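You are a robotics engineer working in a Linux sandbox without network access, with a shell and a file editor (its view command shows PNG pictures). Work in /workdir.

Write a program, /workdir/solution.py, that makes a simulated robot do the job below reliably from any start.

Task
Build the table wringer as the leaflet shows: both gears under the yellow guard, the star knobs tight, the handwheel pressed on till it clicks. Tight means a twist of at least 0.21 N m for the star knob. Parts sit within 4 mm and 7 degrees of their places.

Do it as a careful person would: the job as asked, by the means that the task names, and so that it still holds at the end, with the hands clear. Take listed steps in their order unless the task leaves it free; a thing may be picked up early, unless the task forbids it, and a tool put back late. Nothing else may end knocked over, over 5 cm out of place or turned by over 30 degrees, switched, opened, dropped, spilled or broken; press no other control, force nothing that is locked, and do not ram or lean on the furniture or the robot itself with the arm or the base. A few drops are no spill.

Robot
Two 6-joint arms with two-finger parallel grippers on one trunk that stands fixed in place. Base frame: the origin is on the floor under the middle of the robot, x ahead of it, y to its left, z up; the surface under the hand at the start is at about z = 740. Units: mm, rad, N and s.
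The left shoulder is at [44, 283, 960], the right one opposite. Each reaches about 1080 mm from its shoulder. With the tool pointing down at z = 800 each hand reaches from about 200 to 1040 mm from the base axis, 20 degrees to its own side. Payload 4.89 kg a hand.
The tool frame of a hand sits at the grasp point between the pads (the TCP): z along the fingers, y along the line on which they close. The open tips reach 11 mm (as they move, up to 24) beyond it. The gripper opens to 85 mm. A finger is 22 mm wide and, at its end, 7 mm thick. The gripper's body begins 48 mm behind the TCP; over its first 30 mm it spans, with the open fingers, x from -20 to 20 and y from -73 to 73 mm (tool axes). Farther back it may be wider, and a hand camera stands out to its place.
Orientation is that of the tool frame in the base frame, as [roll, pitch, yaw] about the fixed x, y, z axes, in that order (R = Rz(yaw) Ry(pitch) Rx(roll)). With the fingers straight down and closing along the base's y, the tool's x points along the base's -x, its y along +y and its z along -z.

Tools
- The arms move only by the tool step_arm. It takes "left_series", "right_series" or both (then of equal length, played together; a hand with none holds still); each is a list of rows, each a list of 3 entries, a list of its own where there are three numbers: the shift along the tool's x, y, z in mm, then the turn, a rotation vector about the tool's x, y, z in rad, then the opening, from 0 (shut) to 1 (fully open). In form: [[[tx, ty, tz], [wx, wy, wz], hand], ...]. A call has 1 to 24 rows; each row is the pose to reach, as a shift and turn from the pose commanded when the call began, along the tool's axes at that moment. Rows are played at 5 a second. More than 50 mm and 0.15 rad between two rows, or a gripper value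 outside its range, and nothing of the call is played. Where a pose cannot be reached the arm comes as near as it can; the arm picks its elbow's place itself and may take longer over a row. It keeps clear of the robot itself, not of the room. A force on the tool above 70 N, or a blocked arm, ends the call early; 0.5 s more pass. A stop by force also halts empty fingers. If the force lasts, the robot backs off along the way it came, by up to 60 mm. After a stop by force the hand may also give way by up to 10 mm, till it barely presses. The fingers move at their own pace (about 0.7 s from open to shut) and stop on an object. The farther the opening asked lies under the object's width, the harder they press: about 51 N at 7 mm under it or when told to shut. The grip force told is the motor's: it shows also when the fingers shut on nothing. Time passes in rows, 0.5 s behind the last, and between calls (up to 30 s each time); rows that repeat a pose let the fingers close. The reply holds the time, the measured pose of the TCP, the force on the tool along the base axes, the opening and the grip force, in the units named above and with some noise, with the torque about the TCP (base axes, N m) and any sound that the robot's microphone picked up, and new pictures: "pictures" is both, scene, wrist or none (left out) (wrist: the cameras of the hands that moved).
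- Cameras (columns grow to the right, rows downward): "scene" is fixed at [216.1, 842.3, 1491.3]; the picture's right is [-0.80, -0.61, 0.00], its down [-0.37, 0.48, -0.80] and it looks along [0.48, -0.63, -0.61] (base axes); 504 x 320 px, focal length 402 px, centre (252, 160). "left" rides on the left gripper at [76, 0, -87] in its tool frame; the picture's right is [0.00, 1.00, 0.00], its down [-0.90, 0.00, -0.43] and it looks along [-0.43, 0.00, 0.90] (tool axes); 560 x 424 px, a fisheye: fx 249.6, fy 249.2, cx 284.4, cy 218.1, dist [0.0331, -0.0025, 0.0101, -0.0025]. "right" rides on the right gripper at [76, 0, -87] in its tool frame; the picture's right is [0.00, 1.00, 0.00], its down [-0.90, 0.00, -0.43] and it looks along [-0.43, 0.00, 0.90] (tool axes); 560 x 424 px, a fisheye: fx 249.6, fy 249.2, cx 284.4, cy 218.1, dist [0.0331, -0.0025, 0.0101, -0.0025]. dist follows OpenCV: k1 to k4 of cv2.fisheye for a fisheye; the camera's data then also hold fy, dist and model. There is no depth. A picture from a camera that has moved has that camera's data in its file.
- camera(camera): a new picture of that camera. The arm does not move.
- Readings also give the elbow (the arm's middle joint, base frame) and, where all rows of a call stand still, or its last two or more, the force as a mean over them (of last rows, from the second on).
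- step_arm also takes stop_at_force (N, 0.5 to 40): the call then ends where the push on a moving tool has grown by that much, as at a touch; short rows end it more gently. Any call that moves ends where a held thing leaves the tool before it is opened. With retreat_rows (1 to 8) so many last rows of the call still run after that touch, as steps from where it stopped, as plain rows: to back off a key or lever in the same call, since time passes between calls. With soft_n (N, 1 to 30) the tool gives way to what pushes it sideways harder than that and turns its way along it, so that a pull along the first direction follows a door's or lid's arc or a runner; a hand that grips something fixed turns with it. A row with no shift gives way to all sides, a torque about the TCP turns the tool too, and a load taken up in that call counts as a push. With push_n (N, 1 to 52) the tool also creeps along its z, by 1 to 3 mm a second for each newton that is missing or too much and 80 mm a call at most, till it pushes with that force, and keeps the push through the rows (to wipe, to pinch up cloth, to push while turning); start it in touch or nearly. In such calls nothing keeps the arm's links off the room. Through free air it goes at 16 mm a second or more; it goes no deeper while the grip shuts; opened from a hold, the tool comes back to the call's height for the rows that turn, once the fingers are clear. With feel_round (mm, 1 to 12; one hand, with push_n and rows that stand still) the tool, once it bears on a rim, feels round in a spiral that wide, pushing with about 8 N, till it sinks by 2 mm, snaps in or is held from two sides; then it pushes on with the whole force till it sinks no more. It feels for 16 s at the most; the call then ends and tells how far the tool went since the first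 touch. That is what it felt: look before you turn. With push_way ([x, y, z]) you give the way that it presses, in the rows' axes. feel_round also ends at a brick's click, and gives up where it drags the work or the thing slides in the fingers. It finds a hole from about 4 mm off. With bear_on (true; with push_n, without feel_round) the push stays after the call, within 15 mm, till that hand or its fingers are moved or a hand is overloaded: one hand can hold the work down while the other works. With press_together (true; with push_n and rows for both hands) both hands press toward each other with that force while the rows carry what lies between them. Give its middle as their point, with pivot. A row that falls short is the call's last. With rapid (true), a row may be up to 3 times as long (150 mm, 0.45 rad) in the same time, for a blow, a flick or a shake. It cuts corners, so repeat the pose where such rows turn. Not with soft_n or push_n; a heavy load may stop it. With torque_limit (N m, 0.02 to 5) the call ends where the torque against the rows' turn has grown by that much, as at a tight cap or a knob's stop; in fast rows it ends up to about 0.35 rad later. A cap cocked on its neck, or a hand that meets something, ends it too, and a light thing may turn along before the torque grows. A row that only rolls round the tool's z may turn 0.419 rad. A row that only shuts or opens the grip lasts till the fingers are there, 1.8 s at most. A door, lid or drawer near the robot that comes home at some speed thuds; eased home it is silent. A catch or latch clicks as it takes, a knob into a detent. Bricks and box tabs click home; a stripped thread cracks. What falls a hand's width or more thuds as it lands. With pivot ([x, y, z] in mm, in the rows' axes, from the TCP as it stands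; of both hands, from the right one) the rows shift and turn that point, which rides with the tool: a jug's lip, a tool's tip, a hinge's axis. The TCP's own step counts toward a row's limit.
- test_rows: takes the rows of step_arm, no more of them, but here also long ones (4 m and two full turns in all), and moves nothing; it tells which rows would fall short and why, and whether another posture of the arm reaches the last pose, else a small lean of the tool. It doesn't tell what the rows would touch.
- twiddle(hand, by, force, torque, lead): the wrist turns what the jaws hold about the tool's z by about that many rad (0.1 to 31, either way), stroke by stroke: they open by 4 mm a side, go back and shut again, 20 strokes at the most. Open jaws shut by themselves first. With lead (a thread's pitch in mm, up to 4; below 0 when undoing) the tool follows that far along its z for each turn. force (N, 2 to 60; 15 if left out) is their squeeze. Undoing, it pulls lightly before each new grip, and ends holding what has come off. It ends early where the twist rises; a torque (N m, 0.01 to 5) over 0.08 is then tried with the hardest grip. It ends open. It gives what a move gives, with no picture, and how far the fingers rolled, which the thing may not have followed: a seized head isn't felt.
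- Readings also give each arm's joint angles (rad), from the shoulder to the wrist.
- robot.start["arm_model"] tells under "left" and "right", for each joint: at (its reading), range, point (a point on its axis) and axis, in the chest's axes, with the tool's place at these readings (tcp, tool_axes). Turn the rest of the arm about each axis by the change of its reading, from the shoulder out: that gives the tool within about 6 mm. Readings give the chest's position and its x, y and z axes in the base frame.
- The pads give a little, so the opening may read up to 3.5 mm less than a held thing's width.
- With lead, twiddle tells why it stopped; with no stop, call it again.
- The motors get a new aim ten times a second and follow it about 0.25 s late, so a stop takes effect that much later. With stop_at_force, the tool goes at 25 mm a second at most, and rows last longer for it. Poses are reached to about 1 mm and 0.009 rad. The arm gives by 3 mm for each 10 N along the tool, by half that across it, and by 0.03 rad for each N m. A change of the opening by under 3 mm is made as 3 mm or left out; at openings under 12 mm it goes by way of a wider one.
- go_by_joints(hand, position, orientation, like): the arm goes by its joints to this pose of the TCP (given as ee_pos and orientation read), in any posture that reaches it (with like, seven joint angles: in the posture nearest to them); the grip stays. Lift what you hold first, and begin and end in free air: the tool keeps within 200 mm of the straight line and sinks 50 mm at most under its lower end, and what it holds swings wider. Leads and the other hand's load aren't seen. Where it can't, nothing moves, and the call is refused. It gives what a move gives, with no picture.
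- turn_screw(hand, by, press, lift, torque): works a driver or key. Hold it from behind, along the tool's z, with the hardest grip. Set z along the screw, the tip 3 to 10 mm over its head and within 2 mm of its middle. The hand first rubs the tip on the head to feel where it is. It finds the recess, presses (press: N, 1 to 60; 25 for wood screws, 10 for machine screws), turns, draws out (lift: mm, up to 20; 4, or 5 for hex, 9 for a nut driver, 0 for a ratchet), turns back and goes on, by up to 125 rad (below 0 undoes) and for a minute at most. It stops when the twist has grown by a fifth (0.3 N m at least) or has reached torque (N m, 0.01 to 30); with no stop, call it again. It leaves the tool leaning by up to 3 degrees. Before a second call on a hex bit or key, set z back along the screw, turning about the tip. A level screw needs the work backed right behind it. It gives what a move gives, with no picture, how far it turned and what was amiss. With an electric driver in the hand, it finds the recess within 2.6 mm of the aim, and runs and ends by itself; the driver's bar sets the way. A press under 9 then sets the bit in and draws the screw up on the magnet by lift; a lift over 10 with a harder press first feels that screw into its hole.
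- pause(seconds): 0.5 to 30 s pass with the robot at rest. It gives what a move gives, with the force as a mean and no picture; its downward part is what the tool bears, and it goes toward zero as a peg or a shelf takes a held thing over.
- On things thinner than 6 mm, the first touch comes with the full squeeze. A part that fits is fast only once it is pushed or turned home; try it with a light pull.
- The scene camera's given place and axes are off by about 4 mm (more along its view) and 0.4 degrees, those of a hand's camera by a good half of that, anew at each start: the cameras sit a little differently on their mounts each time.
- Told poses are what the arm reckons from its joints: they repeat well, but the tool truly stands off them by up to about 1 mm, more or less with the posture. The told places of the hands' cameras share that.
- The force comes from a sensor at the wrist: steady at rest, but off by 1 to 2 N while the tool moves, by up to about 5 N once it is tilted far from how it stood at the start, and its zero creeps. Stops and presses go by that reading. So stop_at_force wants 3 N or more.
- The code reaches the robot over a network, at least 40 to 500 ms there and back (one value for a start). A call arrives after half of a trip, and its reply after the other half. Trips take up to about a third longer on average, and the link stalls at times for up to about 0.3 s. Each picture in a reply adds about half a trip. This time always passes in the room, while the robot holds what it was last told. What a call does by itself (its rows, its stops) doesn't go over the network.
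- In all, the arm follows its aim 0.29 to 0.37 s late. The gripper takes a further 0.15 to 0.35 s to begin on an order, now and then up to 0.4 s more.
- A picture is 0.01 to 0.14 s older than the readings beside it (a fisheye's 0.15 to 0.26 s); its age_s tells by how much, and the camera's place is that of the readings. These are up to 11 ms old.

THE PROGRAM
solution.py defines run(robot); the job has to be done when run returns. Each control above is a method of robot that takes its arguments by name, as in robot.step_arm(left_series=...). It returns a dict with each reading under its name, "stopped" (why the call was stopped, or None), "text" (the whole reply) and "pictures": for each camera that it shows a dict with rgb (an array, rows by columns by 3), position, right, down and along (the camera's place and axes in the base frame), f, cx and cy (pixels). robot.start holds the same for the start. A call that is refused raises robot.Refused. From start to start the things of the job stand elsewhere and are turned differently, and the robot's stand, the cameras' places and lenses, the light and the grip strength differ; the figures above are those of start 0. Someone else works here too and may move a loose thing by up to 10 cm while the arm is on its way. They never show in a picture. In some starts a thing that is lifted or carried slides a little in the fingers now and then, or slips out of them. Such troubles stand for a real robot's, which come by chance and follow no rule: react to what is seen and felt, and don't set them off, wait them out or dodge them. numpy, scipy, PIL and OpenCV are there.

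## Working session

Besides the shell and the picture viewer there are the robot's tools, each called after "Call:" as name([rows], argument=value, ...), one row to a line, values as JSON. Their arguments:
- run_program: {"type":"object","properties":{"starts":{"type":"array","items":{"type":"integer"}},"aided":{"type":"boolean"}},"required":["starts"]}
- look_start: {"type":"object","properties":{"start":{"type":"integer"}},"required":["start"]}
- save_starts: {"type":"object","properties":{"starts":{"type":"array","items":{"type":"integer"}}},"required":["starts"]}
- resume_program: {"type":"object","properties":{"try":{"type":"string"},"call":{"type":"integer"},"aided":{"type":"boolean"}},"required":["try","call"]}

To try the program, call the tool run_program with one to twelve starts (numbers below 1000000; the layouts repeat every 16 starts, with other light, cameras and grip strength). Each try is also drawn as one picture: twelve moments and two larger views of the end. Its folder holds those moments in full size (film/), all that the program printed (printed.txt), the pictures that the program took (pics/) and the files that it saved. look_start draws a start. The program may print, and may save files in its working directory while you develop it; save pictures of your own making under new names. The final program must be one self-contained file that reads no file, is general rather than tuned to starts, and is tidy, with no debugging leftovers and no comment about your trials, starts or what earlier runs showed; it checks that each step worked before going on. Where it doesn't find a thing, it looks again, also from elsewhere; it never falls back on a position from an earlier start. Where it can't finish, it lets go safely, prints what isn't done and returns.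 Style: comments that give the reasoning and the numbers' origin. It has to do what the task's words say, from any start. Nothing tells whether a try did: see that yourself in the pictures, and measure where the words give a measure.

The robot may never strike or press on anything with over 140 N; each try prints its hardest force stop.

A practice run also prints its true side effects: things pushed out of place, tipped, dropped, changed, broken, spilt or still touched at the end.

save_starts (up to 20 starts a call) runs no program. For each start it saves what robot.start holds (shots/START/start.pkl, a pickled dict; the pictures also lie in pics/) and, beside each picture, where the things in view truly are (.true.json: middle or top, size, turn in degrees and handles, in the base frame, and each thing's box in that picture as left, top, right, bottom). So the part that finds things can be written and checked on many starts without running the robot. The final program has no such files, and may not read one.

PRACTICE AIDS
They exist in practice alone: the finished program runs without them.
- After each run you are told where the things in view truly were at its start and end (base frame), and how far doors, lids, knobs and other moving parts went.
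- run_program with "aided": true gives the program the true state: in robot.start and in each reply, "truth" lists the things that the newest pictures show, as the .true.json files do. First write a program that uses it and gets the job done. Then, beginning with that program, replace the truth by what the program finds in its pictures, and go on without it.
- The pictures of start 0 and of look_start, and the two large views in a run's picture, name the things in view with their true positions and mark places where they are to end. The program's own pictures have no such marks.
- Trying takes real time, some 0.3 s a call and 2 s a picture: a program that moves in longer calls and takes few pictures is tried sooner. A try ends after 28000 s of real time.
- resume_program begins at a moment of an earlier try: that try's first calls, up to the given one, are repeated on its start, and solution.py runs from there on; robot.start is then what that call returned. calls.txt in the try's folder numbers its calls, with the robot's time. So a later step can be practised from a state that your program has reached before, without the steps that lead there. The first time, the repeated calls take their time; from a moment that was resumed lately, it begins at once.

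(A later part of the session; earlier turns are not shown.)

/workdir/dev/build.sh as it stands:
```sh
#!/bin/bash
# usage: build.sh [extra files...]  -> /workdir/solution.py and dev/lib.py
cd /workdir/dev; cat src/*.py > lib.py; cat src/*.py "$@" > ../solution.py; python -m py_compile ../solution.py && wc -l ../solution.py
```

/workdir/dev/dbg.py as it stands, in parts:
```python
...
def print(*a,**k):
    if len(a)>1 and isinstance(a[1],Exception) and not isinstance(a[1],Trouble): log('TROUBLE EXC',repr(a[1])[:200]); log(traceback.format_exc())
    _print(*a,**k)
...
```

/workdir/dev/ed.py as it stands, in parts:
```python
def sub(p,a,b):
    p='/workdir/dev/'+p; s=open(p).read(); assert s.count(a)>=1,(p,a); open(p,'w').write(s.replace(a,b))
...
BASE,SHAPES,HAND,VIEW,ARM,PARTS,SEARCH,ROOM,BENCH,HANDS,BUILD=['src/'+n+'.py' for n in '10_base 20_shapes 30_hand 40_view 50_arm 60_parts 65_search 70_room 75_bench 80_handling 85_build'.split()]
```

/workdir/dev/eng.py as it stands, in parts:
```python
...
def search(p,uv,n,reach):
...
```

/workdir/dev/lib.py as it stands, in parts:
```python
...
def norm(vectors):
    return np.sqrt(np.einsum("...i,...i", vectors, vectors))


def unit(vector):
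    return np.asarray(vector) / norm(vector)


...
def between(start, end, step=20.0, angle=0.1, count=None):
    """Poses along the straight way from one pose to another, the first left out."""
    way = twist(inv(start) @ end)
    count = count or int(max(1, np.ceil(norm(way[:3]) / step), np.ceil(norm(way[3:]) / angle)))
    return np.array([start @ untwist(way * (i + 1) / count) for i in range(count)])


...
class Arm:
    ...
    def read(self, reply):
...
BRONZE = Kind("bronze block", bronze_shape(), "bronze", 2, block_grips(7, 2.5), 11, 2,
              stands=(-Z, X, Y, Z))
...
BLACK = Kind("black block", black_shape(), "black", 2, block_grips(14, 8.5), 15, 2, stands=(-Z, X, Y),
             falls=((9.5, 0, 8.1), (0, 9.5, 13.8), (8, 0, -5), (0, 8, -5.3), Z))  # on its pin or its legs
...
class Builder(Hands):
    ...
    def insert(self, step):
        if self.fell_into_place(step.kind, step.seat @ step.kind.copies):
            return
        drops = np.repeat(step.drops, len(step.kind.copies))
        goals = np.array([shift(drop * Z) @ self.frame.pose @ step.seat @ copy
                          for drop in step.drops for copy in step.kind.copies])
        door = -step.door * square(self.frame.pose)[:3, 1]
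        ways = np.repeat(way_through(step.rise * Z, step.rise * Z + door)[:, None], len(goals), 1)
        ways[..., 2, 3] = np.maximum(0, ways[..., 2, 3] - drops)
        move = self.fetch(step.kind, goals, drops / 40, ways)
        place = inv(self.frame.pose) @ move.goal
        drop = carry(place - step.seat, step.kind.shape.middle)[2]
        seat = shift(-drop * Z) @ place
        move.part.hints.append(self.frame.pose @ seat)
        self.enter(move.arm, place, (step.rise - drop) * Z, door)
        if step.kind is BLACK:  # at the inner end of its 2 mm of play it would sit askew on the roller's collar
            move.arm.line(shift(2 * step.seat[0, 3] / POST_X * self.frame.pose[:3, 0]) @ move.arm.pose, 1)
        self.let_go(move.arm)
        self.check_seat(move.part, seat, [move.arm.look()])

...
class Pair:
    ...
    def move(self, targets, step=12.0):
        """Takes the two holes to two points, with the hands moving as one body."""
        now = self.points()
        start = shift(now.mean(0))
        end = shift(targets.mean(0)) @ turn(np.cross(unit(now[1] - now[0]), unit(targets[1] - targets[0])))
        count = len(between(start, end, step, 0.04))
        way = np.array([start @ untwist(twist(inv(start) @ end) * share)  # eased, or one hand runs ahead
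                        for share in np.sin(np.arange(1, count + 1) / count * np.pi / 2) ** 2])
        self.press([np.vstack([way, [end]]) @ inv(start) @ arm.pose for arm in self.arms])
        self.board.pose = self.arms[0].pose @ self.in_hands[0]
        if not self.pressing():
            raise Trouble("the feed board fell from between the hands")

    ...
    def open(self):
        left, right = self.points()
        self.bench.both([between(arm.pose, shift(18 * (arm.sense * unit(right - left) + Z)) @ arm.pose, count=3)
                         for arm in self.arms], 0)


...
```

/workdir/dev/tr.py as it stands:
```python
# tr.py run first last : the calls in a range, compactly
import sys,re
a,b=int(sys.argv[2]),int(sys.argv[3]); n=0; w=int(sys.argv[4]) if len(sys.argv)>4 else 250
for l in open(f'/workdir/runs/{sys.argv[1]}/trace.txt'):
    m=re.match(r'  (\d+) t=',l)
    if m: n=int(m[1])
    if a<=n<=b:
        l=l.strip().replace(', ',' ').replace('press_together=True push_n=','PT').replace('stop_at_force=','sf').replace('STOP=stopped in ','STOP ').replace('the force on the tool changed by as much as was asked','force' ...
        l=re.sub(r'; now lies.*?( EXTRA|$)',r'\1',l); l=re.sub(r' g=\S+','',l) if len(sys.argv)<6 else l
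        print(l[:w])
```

```bash
cd /workdir/dev; python tr.py 042_start101 594 606 330 | tail -14; echo; python tr.py 042_start101 638 660 330; grep -n "^493\|^ *493" ../runs/042_start101/calls.txt | cut -c1-900; ls ../runs/042_start101/film
```

```text
594 t=1331.1 grip<let_go l1 p=[730.7 11.1 776.7] f=[-1.3 1.6 -1.9] o=69.9
595 t=1332.9 let_go<set_down l4 p=[735.6 33.4 837.8] f=[-1.6 1.3 -2.2] o=69.9
596 t=1337.7 travel<fit_board l19 p=[751.8 138.9 794.3] f=[-1.6 0.8 -3.5] o=0.0
597 t=1341.2 travel<fit_board r13 p=[691.1 -126.1 794.6] f=[0.1 1.8 4.1] o=0.0
FIT fit_board feed board [598 599] 0.89 d=[-0.1 -0.4 0.5 -0.0 -0.0 0.2]
600 t=1343.2 close<fit_board l3 r3 p=[748.4 125.3 774.3] f=[-2.3 1.3 -3.0] o=0.0 p=[693.8 -113.8 773.9] f=[0.6 1.0 3.6] o=0.0
601 t=1344.4 close<fit_board l2 r2 PT18 p=[748.0 119.9 774.7] f=[0.4 12.3 -3.1] o=0.0 p=[696.6 -107.5 774.0] f=[-1.8 -10.2 4.2] o=0.0
602 t=1345.7 close<fit_board l2 r2 PT18 p=[747.9 119.6 774.9] f=[1.5 18.3 -3.1] o=0.0 p=[697.0 -106.7 774.0] f=[-2.9 -15.8 4.5] o=0.0
603 t=1348.5 move<carry l10 r10 PT18 p=[747.6 119.7 870.9] f=[1.9 18.6 -3.7] o=0.0 p=[697.4 -106.4 871.5] f=[-3.7 -16.4 3.7] o=0.0
FIT sight feed board [604] 0.97 d=[0.1 0.2 1.7 0.0 -1.3 -0.3]
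FIT sight feed board [605] 0.94 d=[-0.7 -0.4 1.3 0.0 0.8 0.6]
606 t=1352.5 move<carry l13 r13 PT18 p=[826.9 196.0 869.5] f=[-1.7 1.6 -3.0] o=0.0 p=[819.8 6.1 871.0] f=[0.2 0.6 3.3] o=0.0
TROUBLE the feed board fell from between the hands

638 t=1447.3 lower<set_down l4 sf5 p=[698.2 -4.3 775.6] f=[0.9 1.2 0.9] o=57.9 STOP row 4 (left hand): force
639 t=1448.7 grip<let_go l1 p=[697.4 -3.6 775.5] f=[1.0 1.3 0.2] o=69.9
640 t=1450.3 let_go<set_down l4 p=[701.9 -25.7 837.0] f=[0.7 2.0 -0.8] o=69.9
641 t=1454.6 travel<fit_board l16 p=[657.7 133.2 793.8] f=[-2.0 1.6 -3.2] o=0.0
642 t=1458.1 travel<fit_board r13 p=[719.8 -131.2 793.5] f=[-0.1 0.7 4.1] o=0.0
FIT fit_board feed board [643 644] 0.92 d=[-1.0 -0.8 0.2 0.0 0.0 0.1]
645 t=1460.1 close<fit_board l3 r3 p=[658.9 120.5 774.4] f=[-1.7 1.5 -2.8] o=0.0 p=[717.8 -117.9 774.3] f=[0.1 0.0 3.3] o=0.0
646 t=1461.4 close<fit_board l2 r2 PT18 p=[660.5 113.8 773.7] f=[-4.0 11.1 -2.5] o=0.0 p=[716.5 -112.5 774.6] f=[3.3 -8.6 3.8] o=0.0
647 t=1462.8 close<fit_board l2 r2 PT18 p=[660.6 113.3 773.8] f=[-5.5 17.4 -1.6] o=0.0 p=[716.7 -111.9 774.8] f=[4.3 -14.4 3.3] o=0.0
648 t=1465.6 move<carry l10 r10 PT18 p=[661.6 113.0 871.1] f=[-5.9 18.7 -3.4] o=0.0 p=[716.7 -111.8 871.1] f=[5.1 -16.7 2.4] o=0.0
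FIT sight feed board [649] 0.98 d=[0.4 0.1 1.7 0.4 -1.2 -0.4]
FIT sight feed board [650] 0.93 d=[-0.1 -0.5 1.1 0.2 0.9 0.5]
651 t=1470.3 move<carry l16 r16 PT18 p=[828.5 218.5 870.8] f=[-1.8 15.7 -2.9] o=0.0 p=[820.4 -13.5 871.1] f=[-0.3 -13.5 3.4] o=0.0
FIT sight feed board [652] 0.92 d=[0.3 -0.7 0.7 -0.6 -0.3 -0.4]
FIT sight feed board [653] 0.83 d=[-0.0 0.5 -0.7 -0.0 -0.4 -0.6]
654 t=1472.2 move<carry l2 r2 PT18 p=[827.8 217.8 867.5] f=[-1.7 17.8 -3.0] o=0.0 p=[822.0 -14.0 867.3] f=[0.4 -15.5 4.3] o=0.0
FIT sight feed board [655] 0.91 d=[-0.1 0.0 -0.3 -0.0 0.1 -0.0]
FIT sight feed board [656] 0.81 d=[0.5 -0.2 0.9 -0.1 0.4 0.2]
FIT measure frame [655] 0.62 d=[-0.9 -0.0 0.1 0.0 0.0 0.0]
FIT measure frame [656] 0.53 d=[1.2 0.3 -0.0 0.0 -0.0 -0.1]
FIT measure frame [656] 0.30 d=[1.2 -1.4 0.0 -0.0 -0.0 0.6]
FIT measure frame [656] 0.21 d=[1.1 0.5 0.0 -0.0 -0.0 -0.8]
FIT measure frame [656] 0.30 d=[-0.2 -1.2 -0.1 -0.0 -0.0 0.4]
FIT measure frame [656] 0.40 d=[1.6 3.9 0.0 0.0 -0.0 0.1]
FIT measure frame [656] 0.34 d=[-1.8 -1.7 0.1 -0.0 0.0 -0.4]
FIT measure frame [656] 0.53 d=[1.1 -6.5 -0.0 0.0 -0.0 -0.1]
FIT measure frame [656] 0.30 d=[-1.2 -1.2 -0.0 0.0 -0.0 0.7]
FIT measure frame [656] 0.27 d=[1.3 -0.3 -0.1 0.0 -0.0 0.1]
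657 t=1475.4 move<thread l3 r3 PT18 p=[830.4 218.2 852.2] f=[-1.4 18.7 -3.1] o=0.0 p=[823.8 -13.1 850.8] f=[0.3 -16.6 3.9] o=0.0
658 t=1476.7 move<thread l2 r2 PT18 p=[830.1 218.6 848.0] f=[-1.3 19.5 -3.2] o=0.0 p=[824.2 -13.2 849.7] f=[0.1 -16.6 4.1] o=0.0
659 t=1478.3 move<thread l4 r4 PT18 p=[830.5 218.4 843.8] f=[-1.4 18.9 -3.0] o=0.0 p=[824.1 -13.0 841.8] f=[2.1 -17.0 4.6] o=0.0
660 t=1479.9 move<thread l4 r4 PT18 p=[830.8 218.3 834.7] f=[-0.3 19.4 -2.4] o=0.0 p=[824.1 -13.3 834.5] f=[2.9 -17.1 5.8] o=0.0
493:493 1038.0 s step_arm
00_0s.png
01_48s.png
02_102s.png
03_173s.png
04_242s.png
05_345s.png
06_530s.png
07_731s.png
08_956s.png
09_1126s.png
10_1328s.png
11_1546s.png
```

```bash
cd /workdir/dev; python vw.py 042_start101 491,492 1.5; cat vw.py
```

```text
[3, 5, 8, 10, 12, 14, 18, 20, 22, 24, 26, 28, 31, 33, 35, 37, 39, 41, 43, 46, 48, 54, 61, 67, 74, 80, 86, 92, 98, 104, 112, 113, 120, 121, 124, 125, 131, 132, 135, 141, 149, 151, 157, 163, 165, 171, 180, 182, 188, 198, 200, 206, 218, 220, 226, 233, 236, 242, 249, 252, 258, 264, 266, 272, 278, 280, 287, 293, 295, 301, 307, 309, 315, 376, 382, 433, 439, 446, 447, 452, 453, 456, 457, 459, 460, 466, 467, 471, 478, 485, 486, 491, 492, 498, 500, 503, 505, 508, 510, 513, 515, 522, 528, 534, 541, 542, 547, 548, 554, 556, 559, 561, 564, 567, 570, 577, 579, 582, 585, 591, 598, 599, 604, 605, 611, 613, 616, 618, 621, 623, 626, 629, 636, 643, 644, 649, 650, 652, 653, 655, 656, 662, 663, 667, 673, 679]
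# offline access to logged views of a run:  V=views('012_start13'); draw(V[i],[(shape,pose)])
import sys,pickle,glob,json; sys.path.insert(0,'/workdir')
from solution import *
from PIL import Image
class FakeArm: pass
def views(run):
    L=pickle.load(open(f'/workdir/runs/{run}/views.pkl','rb'))
    fs=[f for f in sorted(glob.glob(f'/workdir/runs/{run}/pics/*.png'),key=lambda f:int(f.split('/')[-1].split('_')[0])) if 'scene' not in f][-len(L):]
    out=[]
    for l,f in zip(L,fs):
        j=json.load(open(f[:-3]+'json')); j['rgb']=np.array(Image.open(f).convert('RGB'))
        a=FakeArm(); a.pose=l['tool']; a.opening=l['opening']; a.mount=l['mount']; a.side=l['side']
        v=View(j,a); v.log=l; v.call=l['call']; v.file=f; out.append(v)
    return out
def draw(v,items=(),z=2,rot=True,g=.8):
    a=cv2.resize((255*(v.rgb/255.)**g).astype(np.uint8),None,fx=z,fy=z,interpolation=cv2.INTER_CUBIC)
    for sh,P in items:
        s=sh.outline(carry(inv(P),v.eye)); px=(v.pixels(carry(P,sh.points[s]))+.5)*z-.5
        for p in px.round().astype(int):
            if 0<=p[0]<a.shape[1] and 0<=p[1]<a.shape[0]: a[p[1],p[0]]=(255,0,255)
    return a[::-1,::-1] if rot else a
def grid(ims,n):
    h=max(i.shape[0] for i in ims); w=max(i.shape[1] for i in ims)
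    W=np.zeros((h*((len(ims)+n-1)//n),w*n,3),np.uint8)
    for k,i in enumerate(ims): W[h*(k//n):h*(k//n)+i.shape[0],w*(k%n):w*(k%n)+i.shape[1]]=i if i.ndim==3 else i[...,None]
    return W
def save(a,n='a'): Image.fromarray(np.ascontiguousarray(a)).save(f'/workdir/view/{n}.png')
if __name__=='__main__':
    V=views(sys.argv[1]); cs=[int(c) for c in sys.argv[2].split(',')] if len(sys.argv)>2 else [v.call for v in V]
    print([v.call for v in V]); z=float(sys.argv[3]) if len(sys.argv)>3 else 1
    ims=[]
    for v in V:
        if v.call in cs:
            a=draw(v,[(KINDS[n].shape,P) for n,P in v.log['things']] if len(sys.argv)>4 else [],z).copy(); cv2.putText(a,str(v.call),(5,20),0,.7,(255,255,0),2); ims.append(a)
    save(grid(ims,int(3.4/z)))
```

View /workdir/view/a.png

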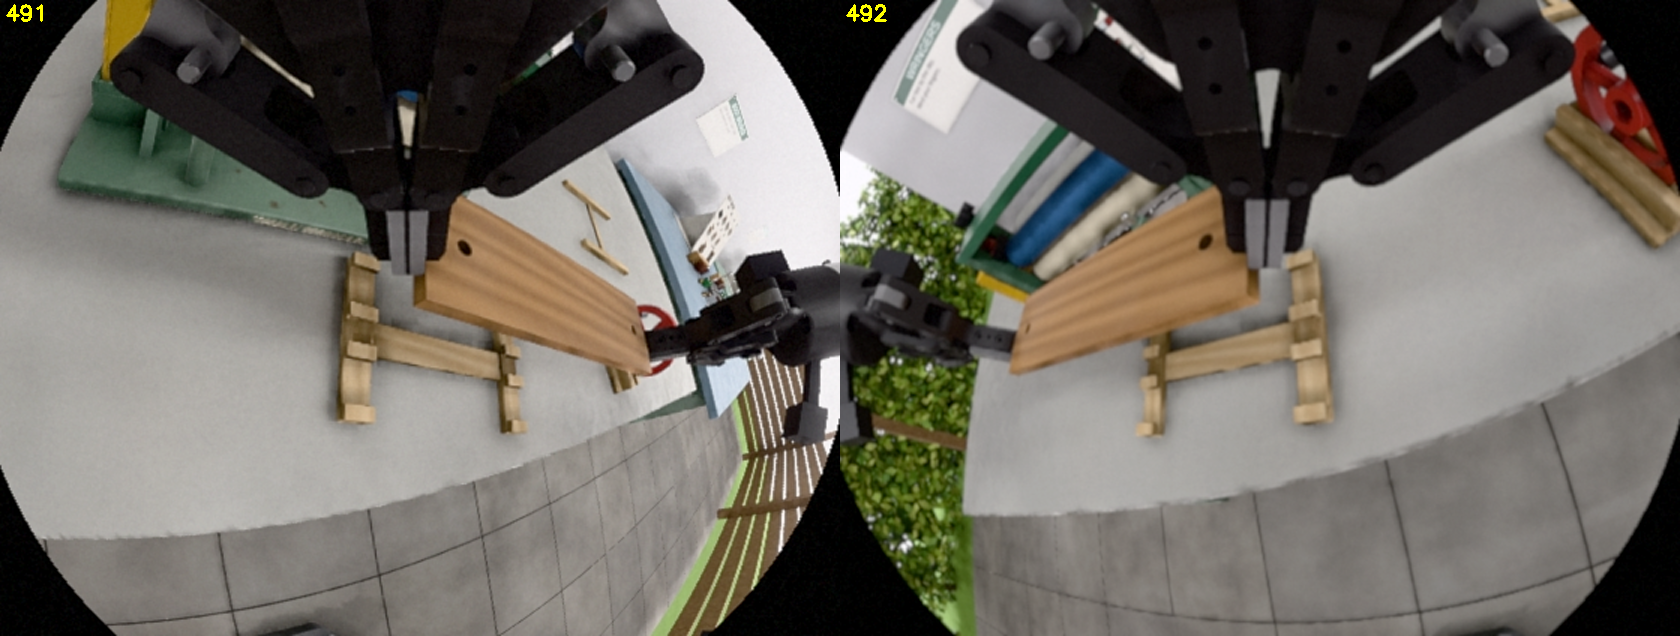

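```bash
cd /workdir/dev; cat src/50_arm.py; cat x1.py
```

```text
# ---------------------------------------------------------------- one arm

class Arm:
    """Readings, kinematics and plain moves of one arm."""

    def __init__(self, robot, side):
        self.robot, self.side = robot, side
        self.mount = np.eye(4)  # correction to the camera's told place
        self.load, self.in_hand = None, None  # the part held, and its pose in the tool frame
        self.asked = FULL_OPENING  # the opening that goes with every row
        self.clicks = 0  # how many were heard during this arm's moves
        self.read(robot.start)
        model = robot.start["arm_model"][side]
        points, axes = np.array(model["point"]), np.array(model["axis"])
        self.ranges = np.delete(model["range"], 2, 0)  # the third joint is a fixed one
        self.foot = robot.start["chest position"] + points[0] @ robot.start["chest axes"]
        self.sense = np.sign(axes[0, 2])  # the two arms mirror each other
        flat = points - np.outer(points @ axes[1], axes[1])
        self.upper, self.fore = norm(flat[3] - flat[1]), norm(flat[4] - flat[3])
        self.wrist = (points[6] - points[5]) @ axes[5] * -self.sense
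        self.hand = (model["tcp"] - points[5]) @ np.array(model["tool_axes"][2])
        self.aside = (points[6] - points[0]) @ axes[1]

    def read(self, reply):
        self.stopped = reply.get("stopped")
        self.clicks += any(sound in str(reply.get("heard")) for sound in ("snap", "click"))
        self.pose = shift(reply[self.side + "_ee_pos"])
        self.pose[:3, :3] = Rotation.from_euler("xyz", reply[self.side + "_orientation"]).as_matrix()
        self.force = np.array(reply[self.side + "_contact_force"])
        self.moment = np.array(reply[self.side + "_moment"])
        self.opening = float(np.clip(reply[self.side + "_opening"], 0, FULL_OPENING))
        self.squeeze = reply[self.side + "_gripper_force"]
        if self.load:
            self.load.pose = self.pose @ self.in_hand

    # The shoulder turns an upright plane in which upper arm, forearm and the first wrist
    # link move; the hand stands off that plane by `aside`.  So the joints have a closed form.

    def joints(self, poses, checked=True):
        """Joint angles for tool poses, elbow up; if `checked`, NaN where the arm cannot take a pose."""
        across, along = poses[..., :3, 0], poses[..., :3, 2]
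        centre = poses[..., :3, 3] - self.hand * along - self.foot
        with np.errstate(invalid="ignore"):
            heading = (np.arctan2(centre[..., 1], centre[..., 0])
                       - np.arcsin(self.aside / norm(centre[..., :2])))
            ahead, left = plane_axes(heading)
            pitch = np.arctan2(-np.sum(along * ahead, -1), -along[..., 2])
            link = ahead * np.cos(pitch)[..., None] - Z * np.sin(pitch)[..., None]
            end = centre - self.wrist * link
            out, up = np.sum(end * ahead, -1), end[..., 2]
            bend = (out ** 2 + up ** 2 - self.upper ** 2 - self.fore ** 2) / (2 * self.upper * self.fore)
            elbow = np.arccos(bend if checked else np.clip(bend, -1, 1))
            lift = np.arctan2(out, up) - np.arctan2(self.fore * np.sin(elbow),
                                                    self.upper + self.fore * np.cos(elbow))
            lean = np.arcsin(np.sum(along * left, -1))
            roll = np.arctan2(np.sum(across * np.cross(link, along), -1), -np.sum(across * link, -1))
            joints = np.stack([self.sense * heading, lift, elbow, lift + elbow - pitch,
                               np.pi / 2 - self.sense * lean, self.sense * roll], -1)
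            # A lean of 90 degrees lines up two wrist joints, where the arm cannot steer.
            good = (np.all((joints > self.ranges[:, 0] + 0.05) & (joints < self.ranges[:, 1] - 0.05), -1)
                    & (np.abs(lean) < 76 * DEG))
        return np.where(good[..., None], joints, np.nan) if checked else joints

    def skeleton(self, joints):
        """Tool poses for rows of joint angles, and balls that cover the forearm and wrist."""
        q = joints.T[..., None]
        ahead, left = plane_axes(self.sense * joints[:, 0])
        pitch, lean, roll = q[1] + q[2] - q[3], self.sense * (np.pi / 2 - q[4]), self.sense * q[5]
        elbow = self.foot + self.upper * (np.sin(q[1]) * ahead + np.cos(q[1]) * Z)
        end = elbow + self.fore * (np.sin(q[1] + q[2]) * ahead + np.cos(q[1] + q[2]) * Z)
        link = ahead * np.cos(pitch) - Z * np.sin(pitch)
        along = (-Z * np.cos(pitch) - ahead * np.sin(pitch)) * np.cos(lean) + left * np.sin(lean)
        across = -link * np.cos(roll) + np.cross(link, along) * np.sin(roll)
        corner = end + self.aside * left
        centre = corner + self.wrist * link
        poses = np.tile(np.eye(4), (len(joints), 1, 1))
        poses[:, :3] = np.stack([across, np.cross(along, across), along,
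                                 centre + self.hand * along], -1)
        outward = -np.sign(self.aside) * left
        middles = np.concatenate([np.linspace(elbow, end, 10), np.linspace(end + 22 * outward, corner, 5),
                                  np.linspace(corner - 22 * link, centre, 4)]).transpose(1, 0, 2)
        return poses, np.dstack([middles, np.full(middles.shape[:2], 46.0)])  # the links' radius

    def balls(self, joints, opening, loaded=False):
        """Balls over arm and hand, and over what it holds if `loaded`, for rows of joint angles."""
        poses, links = self.skeleton(joints)
        riders = hand_balls(round(opening))
        if loaded and self.load:
            riders = np.vstack([riders, carry_balls(self.in_hand, self.load.shape.balls)])
        return np.concatenate([carry_balls(poses, riders), links], 1)

    def strain(self, poses):
        """How awkward poses are for the arm: 0 is easy, 1 poor, infinity out of reach."""
        joints = self.joints(poses)
        elbow, lean, roll = joints[..., 2], joints[..., 4] - np.pi / 2, joints[..., 5]
        strain = (np.maximum(0, (0.7 - elbow) / 0.4) ** 2  # a straight elbow leaves no room to adjust
                  + np.maximum(0, np.abs(lean) / 0.5 - 1) ** 2 / 2 + (roll / np.pi) ** 4)
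        return np.where((elbow > 0.25) & (np.abs(roll) < 2.95), strain, np.inf)

    def behind(self, tool):
        """From where the empty hand comes to a grip: 65 mm back along its fingers, if in reach."""
        for distance in (65, 50, 35):
            pose = tool @ shift(-Z * distance)
            if self.joints(pose)[2] > 0.3:
                break
        return pose

    def rows(self, poses, origin=None):
        """Rows for step_arm.  Counting them from the measured pose makes up for the arm's sag."""
        back = inv(self.pose if origin is None else origin)
        return [[six[:3].tolist(), six[3:].tolist(), self.asked / FULL_OPENING]
                for six in (twist(back @ pose) for pose in poses)]

    def play(self, poses, **options):
        """Runs through poses, a row each; says whether the last was reached."""
        return play_together([self], [poses], **options)

    def line(self, pose, step=20.0, **options):
        return self.play(between(self.pose, pose, step), **options)

    def push(self, way, force, rows=5, **options):
        """Presses along a direction in the room, following whatever gives."""
        self.play([self.pose] * rows, push_n=force, push_way=(way @ self.pose[:3, :3]).tolist(), **options)

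    def grip(self, opening):
        self.asked = float(np.clip(opening, 0, FULL_OPENING))
        self.play([self.pose])

    def holds(self):
        """Whether something keeps the fingers from the opening asked."""
        return self.opening > self.asked + 2.5 and self.squeeze > 10

    def look(self):
        return View(self.robot.camera(camera=self.side)["pictures"][self.side], self)


def play_together(arms, ways, origin=None, **options):
    """Runs arms through equally many poses each; says whether the last was reached."""
    for first in range(0, len(ways[0]), 20):  # 20 rows stay under a half turn
        series = {arm.side + "_series": arm.rows(way[first:first + 20], origin) for arm, way in zip(arms, ways)}
        reply = arms[0].robot.step_arm(**series, **options)
        for arm in arms:
            arm.read(reply)
            if arm.load and not arm.holds():  # the grip may only have faltered
                arm.read(arm.robot.pause(seconds=1))
            if arm.load and not arm.holds():
                raise Trouble(f"the {arm.load.kind.name} slipped out of the hand")
        if reply["stopped"] or any("out of reach" in key for key in reply):
            return False
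    return True


def plane_axes(heading):
    """The level directions along and to the left of a heading."""
    cos, sin, zero = np.cos(heading), np.sin(heading), np.zeros_like(heading)
    return np.stack([cos, sin, zero], -1), np.stack([-sin, cos, zero], -1)

RESUME=('035_start63',57,67); LAST=4
```

```bash
cd /workdir/dev; cat > t.py <<'E'
import glob,re,numpy as np
np.set_printoptions(precision=1,suppress=True,linewidth=200)
rows=[]
for r in sorted(glob.glob('/workdir/runs/04[0-2]_*')+glob.glob('/workdir/runs/03[3-9]_*')):
    try: L=open(r+'/trace.txt').read().split('\n')
    except: continue
    prev=None
    for l in L:
        if 'PT18' in l:
            P=np.array([eval(x) for x in re.findall(r'p=(\[[^]]*\])',l)]); F=np.array([eval(x) for x in re.findall(r'f=(\[[^]]*\])',l)]); t=float(re.search(r't=(\S+)',l)[1]); n=int(re.search(r' l(\d+)',l)[1])
            if 'carry' in l and prev is not None and np.linalg.norm((P-prev[0]).mean(0)[:2])>30:
                u=prev[0][0]-prev[0][1]; u/=np.linalg.norm(u); u2=P[0]-P[1]; u2/=np.linalg.norm(u2)
                d=(P-prev[0]).mean(0); um=(u+u2)/2
                rows.append((abs(d@um)/(n-1),r[-12:],n,round(d@um),round(np.linalg.norm(d)),round(np.degrees(np.cross(u,u2)[2])),round((F[0]-F[1])@u2/2,1),round((prev[1][0]-prev[1][1])@u/2,1)))
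            prev=P,F,t
rows.sort(reverse=True)
print(len(rows))
for x in rows[:25]: print(round(x[0],1),*x[1:])
print('weak'); 
for x in rows[25:]:
    if x[6]<14: print(round(x[0],1),*x[1:])
E
python t.py
```

```text
0
weak
```

```bash
cd /workdir/dev; sed -i "s/'PT18' in l/'press_together' in l/" t.py; python t.py
```

```text
66
8.8 042_start101 13 106 138 10 0.5 17.7
8.8 042_start101 13 106 139 10 0.7 17.7
8.8 042_start101 13 105 136 8 0.6 18.9
8.8 /041_start85 13 105 138 9 17.2 17.6
8.1 /042_start98 10 73 103 17 12.9 18.2
6.3 /041_start85 20 119 244 9 17.7 17.9
6.1 /041_start81 10 55 100 15 16.3 18.5
6.0 042_start101 20 114 244 8 16.4 18.0
5.8 042_start101 16 87 169 -16 14.6 18.5
5.3 /042_start97 10 48 97 1 16.4 18.8
4.9 /042_start98 20 94 222 17 17.8 19.3
4.5 042_start103 11 45 108 13 19.2 16.9
4.5 /041_start87 11 45 111 14 17.1 18.0
4.2 /041_start81 20 81 226 15 17.7 18.3
4.2 /042_start97 20 80 236 15 18.2 18.7
4.0 /042_start92 9 -32 90 2 17.7 17.4
3.9 /040_start70 12 43 124 -24 15.2 18.7
3.7 /035_start60 9 -30 92 2 18.1 17.0
3.6 /033_start46 9 -28 95 5 17.4 18.6
3.5 /040_start69 10 32 104 9 17.8 16.9
3.5 /040_start69 20 66 247 21 17.4 18.1
3.5 /035_start62 9 -28 95 4 17.5 17.9
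3.5 /041_start86 12 38 128 -25 17.0 17.5
3.4 /041_start87 20 65 239 14 17.3 16.5
3.4 042_start103 20 64 234 14 17.5 17.7
weak
```

```bash
cd /workdir/dev; cat ed.py; cp -r src src_v042; cat > e.py <<'E'
from ed import *
sub(BUILD,'''        count = len(between(start, end, step, 0.04))
        way = np.array''','''        lengthwise = abs((targets - now).mean(0) @ unit(now[1] - now[0]))  # slowly, or the squeeze falters
        count = max(len(between(start, end, step, 0.04)), round(lengthwise / 3.5))
        if count > 19:  # too long for one call
            self.move((now + targets) / 2, step)
            self.move(targets, step)
            return
        way = np.array''')
E
python e.py; echo "RESUME=('042_start101',469); LAST=17" > x1.py; ./build.sh dbg.py x1.py; sed -n 120,182p src/20_shapes.py
```

```text
def sub(p,a,b):
    p='/workdir/dev/'+p; s=open(p).read(); assert s.count(a)>=1,(p,a); open(p,'w').write(s.replace(a,b))
def cut(p,a,b,new):
    p='/workdir/dev/'+p; s=open(p).read(); i=s.index(a); j=s.index(b,i); open(p,'w').write(s[:i]+new+s[j:])
BASE,SHAPES,HAND,VIEW,ARM,PARTS,SEARCH,ROOM,BENCH,HANDS,BUILD=['src/'+n+'.py' for n in '10_base 20_shapes 30_hand 40_view 50_arm 60_parts 65_search 70_room 75_bench 80_handling 85_build'.split()]
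2788 ../solution.py
        middles = self.low + (np.array(list(np.ndindex(*counts))) + 0.5) * cell
        return np.c_[middles, np.full(len(middles), norm(cell) / 2)]


# The sizes below were measured on the parts by fitting such models to close pictures.
# The frame's origin is on the table midway between the posts; +x is the handwheel's end.
BOTH = (-1, 1)
POST_X, POST_WIDTH, POST_TOP = 115.0, 13.6, 150.0
STUD_Y, STUD_TOP = 21.4, 175.0
LEG_X, LEG_Y, LEG_TOP = 80.0, 63.0, 74.0
BASE_TOP, SILL = 14.0, 36.0


def frame_shape():
    prisms = [box((-164.5, 134.5), span(79.3), (0, BASE_TOP)),
              box((-157.5, -154.1), span(31.3), (BASE_TOP, 45.4))]  # the pocket's end wall
    for s in BOTH:
        x = s * POST_X
        prisms += [box(span(POST_WIDTH / 2, x), span(13.2), (BASE_TOP, SILL)),
                   box((-154.1, -122.3), span(1.7, s * 29.6), (BASE_TOP, 45.4))]
        for t in BOTH:
            threaded = s != t
            prisms += [box(span(POST_WIDTH / 2, x), span(7.8, t * 21), (BASE_TOP, POST_TOP - 0.5)),
                       rod(3, (POST_TOP - 0.5, STUD_TOP if threaded else 165.5), (x, t * STUD_Y)),
                       rod(6.4, (BASE_TOP, LEG_TOP), (s * LEG_X, t * LEG_Y)),
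                       rod(2.45, (LEG_TOP, 85), (s * LEG_X, t * LEG_Y))]
            slope = np.linspace((t * 54.7, BASE_TOP), (t * 28.9, 58.8), 4)  # a gusset, in three layers
            prisms += [Prism([low, high, (t * 28.7, high[1]), (t * 28.7, low[1])], *span(3.9, x), "x")
                       for low, high in zip(slope, slope[1:])]
    return Shape(prisms)


def bronze_shape():
    prisms = [box(span(8), span(12.3), (0, 12)), box(span(7), span(12.3), (12, 16))]
    for s in BOTH:
        prisms += [box(span(2, s * 10), span(17.7), (0, 12)),
                   Prism([(s * 12.3, 16), (s * 6, 16), (s * 12.3, 20)], *span(7), "x")]
    return Shape(prisms, 1.0)


def black_shape():
    prisms = [box(span(8), span(12.4), (6, 19)), rod(3.9, (19, 28.5))]
    for s in BOTH:
        prisms += [box(span(2, s * 10), span(17.7), (8, 19)),
                   Prism([(s * 12.4, 6), (s * 6, 6), (s * 12.4, 0)], *span(7), "x")]
    return Shape(prisms, 1.0)


def spring_shape():
    """The round wire takes the corners off its outline; an unseen core gives the true length."""
    return Shape([rod(0.5, (0, 19.6)).unseen(), rod(8.2, (0.8, 18.8))]
                 + [rod(4.4, (0.8, 18.8), role=end) for end in ("low", "high")], 1.0)


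def knob_shape():
    """Six lobes over a boss.  A core and three bars, each from lobe to lobe, fill the outline."""
    angles = np.arange(48) * np.pi / 24
    star = np.c_[np.cos(angles), np.sin(angles)] * (15.3 + 1.6 * np.cos(6 * angles))[:, None]
    bars = [Prism(0.98 * star[np.r_[-2:3, 22:27] + first], 6.6, 18.6).unseen() for first in (0, 8, 16)]
    return Shape([Prism(star, 6.5, 18.7, role="lines"), rod(13.5, (6.5, 18.6)).unseen(), *bars,
                  rod(7.5, (0, 6.5)), rod(3.2, (0, 18.7), role="high")], 1.0)
```

Call:
resume_program(try="042_start101", call=469, aided=true)

```text
start 101: the program ran to its end; ended at 1062 s after 39 calls; force stops 0; side effects: none; picture: runs/043_start101/film.png
truly, at the start (base frame, mm): wringer frame middle [989.0, -66.0, 827.0], turned -99.0 degrees; drip pan middle [969.0, 232.0, 748.0], turned 18.0 degrees; bronze bearing block middle [850.0, -30.0, 750.0], turned 38.0 degrees; black pressure block middle [846.0, -152.0, 754.0], turned 94.0 degrees; red spring middle [862.0, 120.0, 750.0], turned -12.0 degrees; bronze bearing block middle [725.0, 402.0, 750.0], turned 169.0 degrees; black pressure block middle [733.0, -419.0, 754.0], turned 34.0 degrees; red spring middle [957.0, 124.0, 750.0], turned -35.0 degrees; cream roller middle [765.0, -4.0, 766.0], turned -11.0 degrees; blue roller middle [704.0, 21.0, 766.0], turned -11.0 degrees; feed board middle [957.0, -347.0, 756.0], turned -9.0 degrees; feed board middle [943.0, -436.0, 756.0], turned -9.0 degrees; yellow gear guard middle [804.0, 453.0, 784.0], turned 109.0 degrees; top bar middle [915.0, 360.0, 746.0], turned -4.0 degrees; star knob middle [693.0, 214.0, 749.0], turned 23.0 degrees; star knob middle [668.0, 408.0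, 749.0], turned -34.0 degrees
truly, at the end (base frame, mm): wringer frame middle [899.0, 115.0, 827.0], turned -92.0 degrees; drip pan middle [899.0, 100.0, 762.0], turned -92.0 degrees; black pressure block middle [902.0, 215.0, 863.0], turned 88.0 degrees; red spring middle [902.0, 215.0, 879.0], turned 0.0 degrees; bronze bearing block middle [895.0, -15.0, 786.0], turned 88.0 degrees; black pressure block middle [894.0, -15.0, 863.0], turned -92.0 degrees; red spring middle [895.0, -15.0, 879.0], turned 18.0 degrees; cream roller middle [898.0, 98.0, 804.0], turned -2.0 degrees; blue roller middle [899.0, 111.0, 840.0], turned -2.0 degrees; feed board middle [961.0, 98.0, 818.0], turned 88.0 degrees; feed board middle [835.0, 103.0, 818.0], turned 88.0 degrees; yellow gear guard middle [902.0, 241.0, 822.0], turned -92.0 degrees; top bar middle [898.0, 100.0, 896.0], turned -92.0 degrees; star knob middle [924.0, 214.0, 911.0], turned 53.0 degrees; star knob middle [873.0, -14.0, 911.0], turned -40.0 degrees; red handwheel middle [738.0, -305.0, 793.0], turned -173.0 degrees
jobs done 17 of 19
```

```bash
cd /workdir/dev; python tr.py 043_start101 488 497 200 | grep PT; grep -h "TRUTH cream\|TRUTH blue" ../runs/0[34]*/trace.txt | awk '{print $NF}' | sort | uniq -c; for r in ../runs/04[0-2]_*; do echo $(basename $r) $(grep -h "TRUTH bronze\|TRUTH cream" $r/trace.txt | sed 's/.*\[//; s/\] tilt/ /' | awk '{printf "%s/%s/%s  ",$1,$3,$4}'); done
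```

```text
488 t=1030.5 close<fit_board l2 r2 PT18 p=[746.6 121.9 775.0] f=[-0.2 11.4 -2.8] o=0.0 p=[706.1 -107.9 774.4] f=[-1.9 -9.8 4.1] o=0.0
489 t=1031.7 close<fit_board l2 r2 PT18 p=[747.2 121.2 775.4] f=[0.9 17.3 -2.8] o=0.0 p=[706.7 -107.3 774.7] f=[-2.9 -14.7 3.7] o=0.0
490 t=1034.3 move<carry l9 r9 PT18 p=[747.4 121.7 870.5] f=[1.0 18.7 -3.3] o=0.0 p=[706.6 -106.5 870.1] f=[-3.4 -16.9 2.9] o=0.0
493 t=1039.1 move<move l17 r17 PT18 p=[787.8 170.5 869.8] f=[-0.3 19.4 -3.5] o=0.0 p=[764.2 -60.2 871.8] f=[-1.7 -18.1 4.2] o=0.0
494 t=1043.2 move<move l16 r16 PT18 p=[828.6 217.5 871.1] f=[-1.2 18.1 -2.4] o=0.0 p=[822.2 -14.2 870.0] f=[-0.8 -16.3 3.8] o=0.0
497 t=1045.0 move<carry l2 r2 PT18 p=[829.2 217.9 868.1] f=[-0.8 18.5 -3.1] o=0.0 p=[820.7 -13.9 867.4] f=[0.0 -16.8 2.8] o=0.0
      1 89
     80 90
     12 91
040_start64 -0.53/0.07/0 -0.69/0.21/0 0.69/-1.01/90
040_start65 0.96/0.25/0 0.59/-0.07/0 0.7/0.93/89
040_start67 -0.1/-0.32/0 0.25/0.04/0 1.68/-0.94/90
040_start68 1.31/0.21/0 0.28/0.12/0 -0.99/0.01/90
040_start69 -0.02/-0.05/0 -0.69/0.54/0 -1.81/0.91/91
040_start70 0.04/0.3/0 -0.66/0.18/0 -1.23/-1./90
041_start80 0.21/0.08/0 0.25/0.06/0 -0.42/-1.03/90
041_start81 0.31/0.13/0 0.07/0.21/0 -1.88/0.98/91
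041_start82 1.89/-0.04/0 0.2/0.03/0 0.5/-0.98/90
041_start83 0.46/0.12/0 0.57/-0.04/0 -0.4/-1.05/90
041_start84 0.54/-0.22/0 -0.43/0.1/0 -1.3/-1.05/90
041_start85 0.53/-0.17/0 -0.15/-0.1/0 1.06/-1.02/90
041_start86 -0.01/-0.36/0 -0.99/0.02/0 -2.5/-0.9/90
041_start87 -0.47/-0.03/0 -0.78/-0.2/0 -0.98/-1.07/90
041_start88 1.05/0.04/0 1.64/-0.11/0 -0.99/-0.97/90
041_start89 0.29/-0.09/0 1.12/-0.07/0 -0.03/-1.05/90
041_start90 2./-0.05/0 2.55/-0.17/0 0.53/-1.13/90
041_start91 0.06/0.11/0 -0.39/0.19/0 -1.65/0.91/91
042_start100 1.39/-0.23/0 -0.19/0.02/0 -0.52/0.36/91
042_start101 1.16/0.05/0 0.73/-0.17/0 -0.38/-1.14/90
042_start102 -0.2/0.34/0 -0.74/0.1/0 -1.08/-1.02/90
042_start103 -0.49/-0.04/0 0.16/0.02/0 -0.65/-1.07/90
042_start92 1.09/-0.06/0 1.45/-0.11/0 -0.38/0.86/91
042_start93 -2.61/-0.16/0 -0.26/-0.27/0 -2.88/-0.8/90
042_start94 0.9/-0.15/0 0.58/-0.28/0 0.8/-1.09/90
042_start95 0.32/-0.06/0 1.01/-0.12/0 -1.5/-0.91/90
042_start96 -0.77/0.03/0 -0.14/0.02/0 -0.79/-1.02/90
042_start97 0.03/0.09/0 -0.68/0.27/0 -0.18/-0.95/90
042_start98 -0.05/0.15/0 -0.99/-0./0 -0.29/-1.01/90
042_start99 0.03/-0.11/0 -0.15/0.44/0 -1.6/-1.08/90
```

```bash
cd /workdir/dev; cat > e.py <<'E'
from ed import *
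sub(BUILD,'''        if step.kind is BLACK:  # at the inner end of its 2 mm of play it would sit askew on the roller's collar
''','''        if step.kind in (BRONZE, BLACK):  # at the inner end of its 2 mm of play a block meets the roller's collar
''')
E
python e.py; echo "LAST=6" > x3.py; ./build.sh dbg.py x3.py
```

```text
2788 ../solution.py
```

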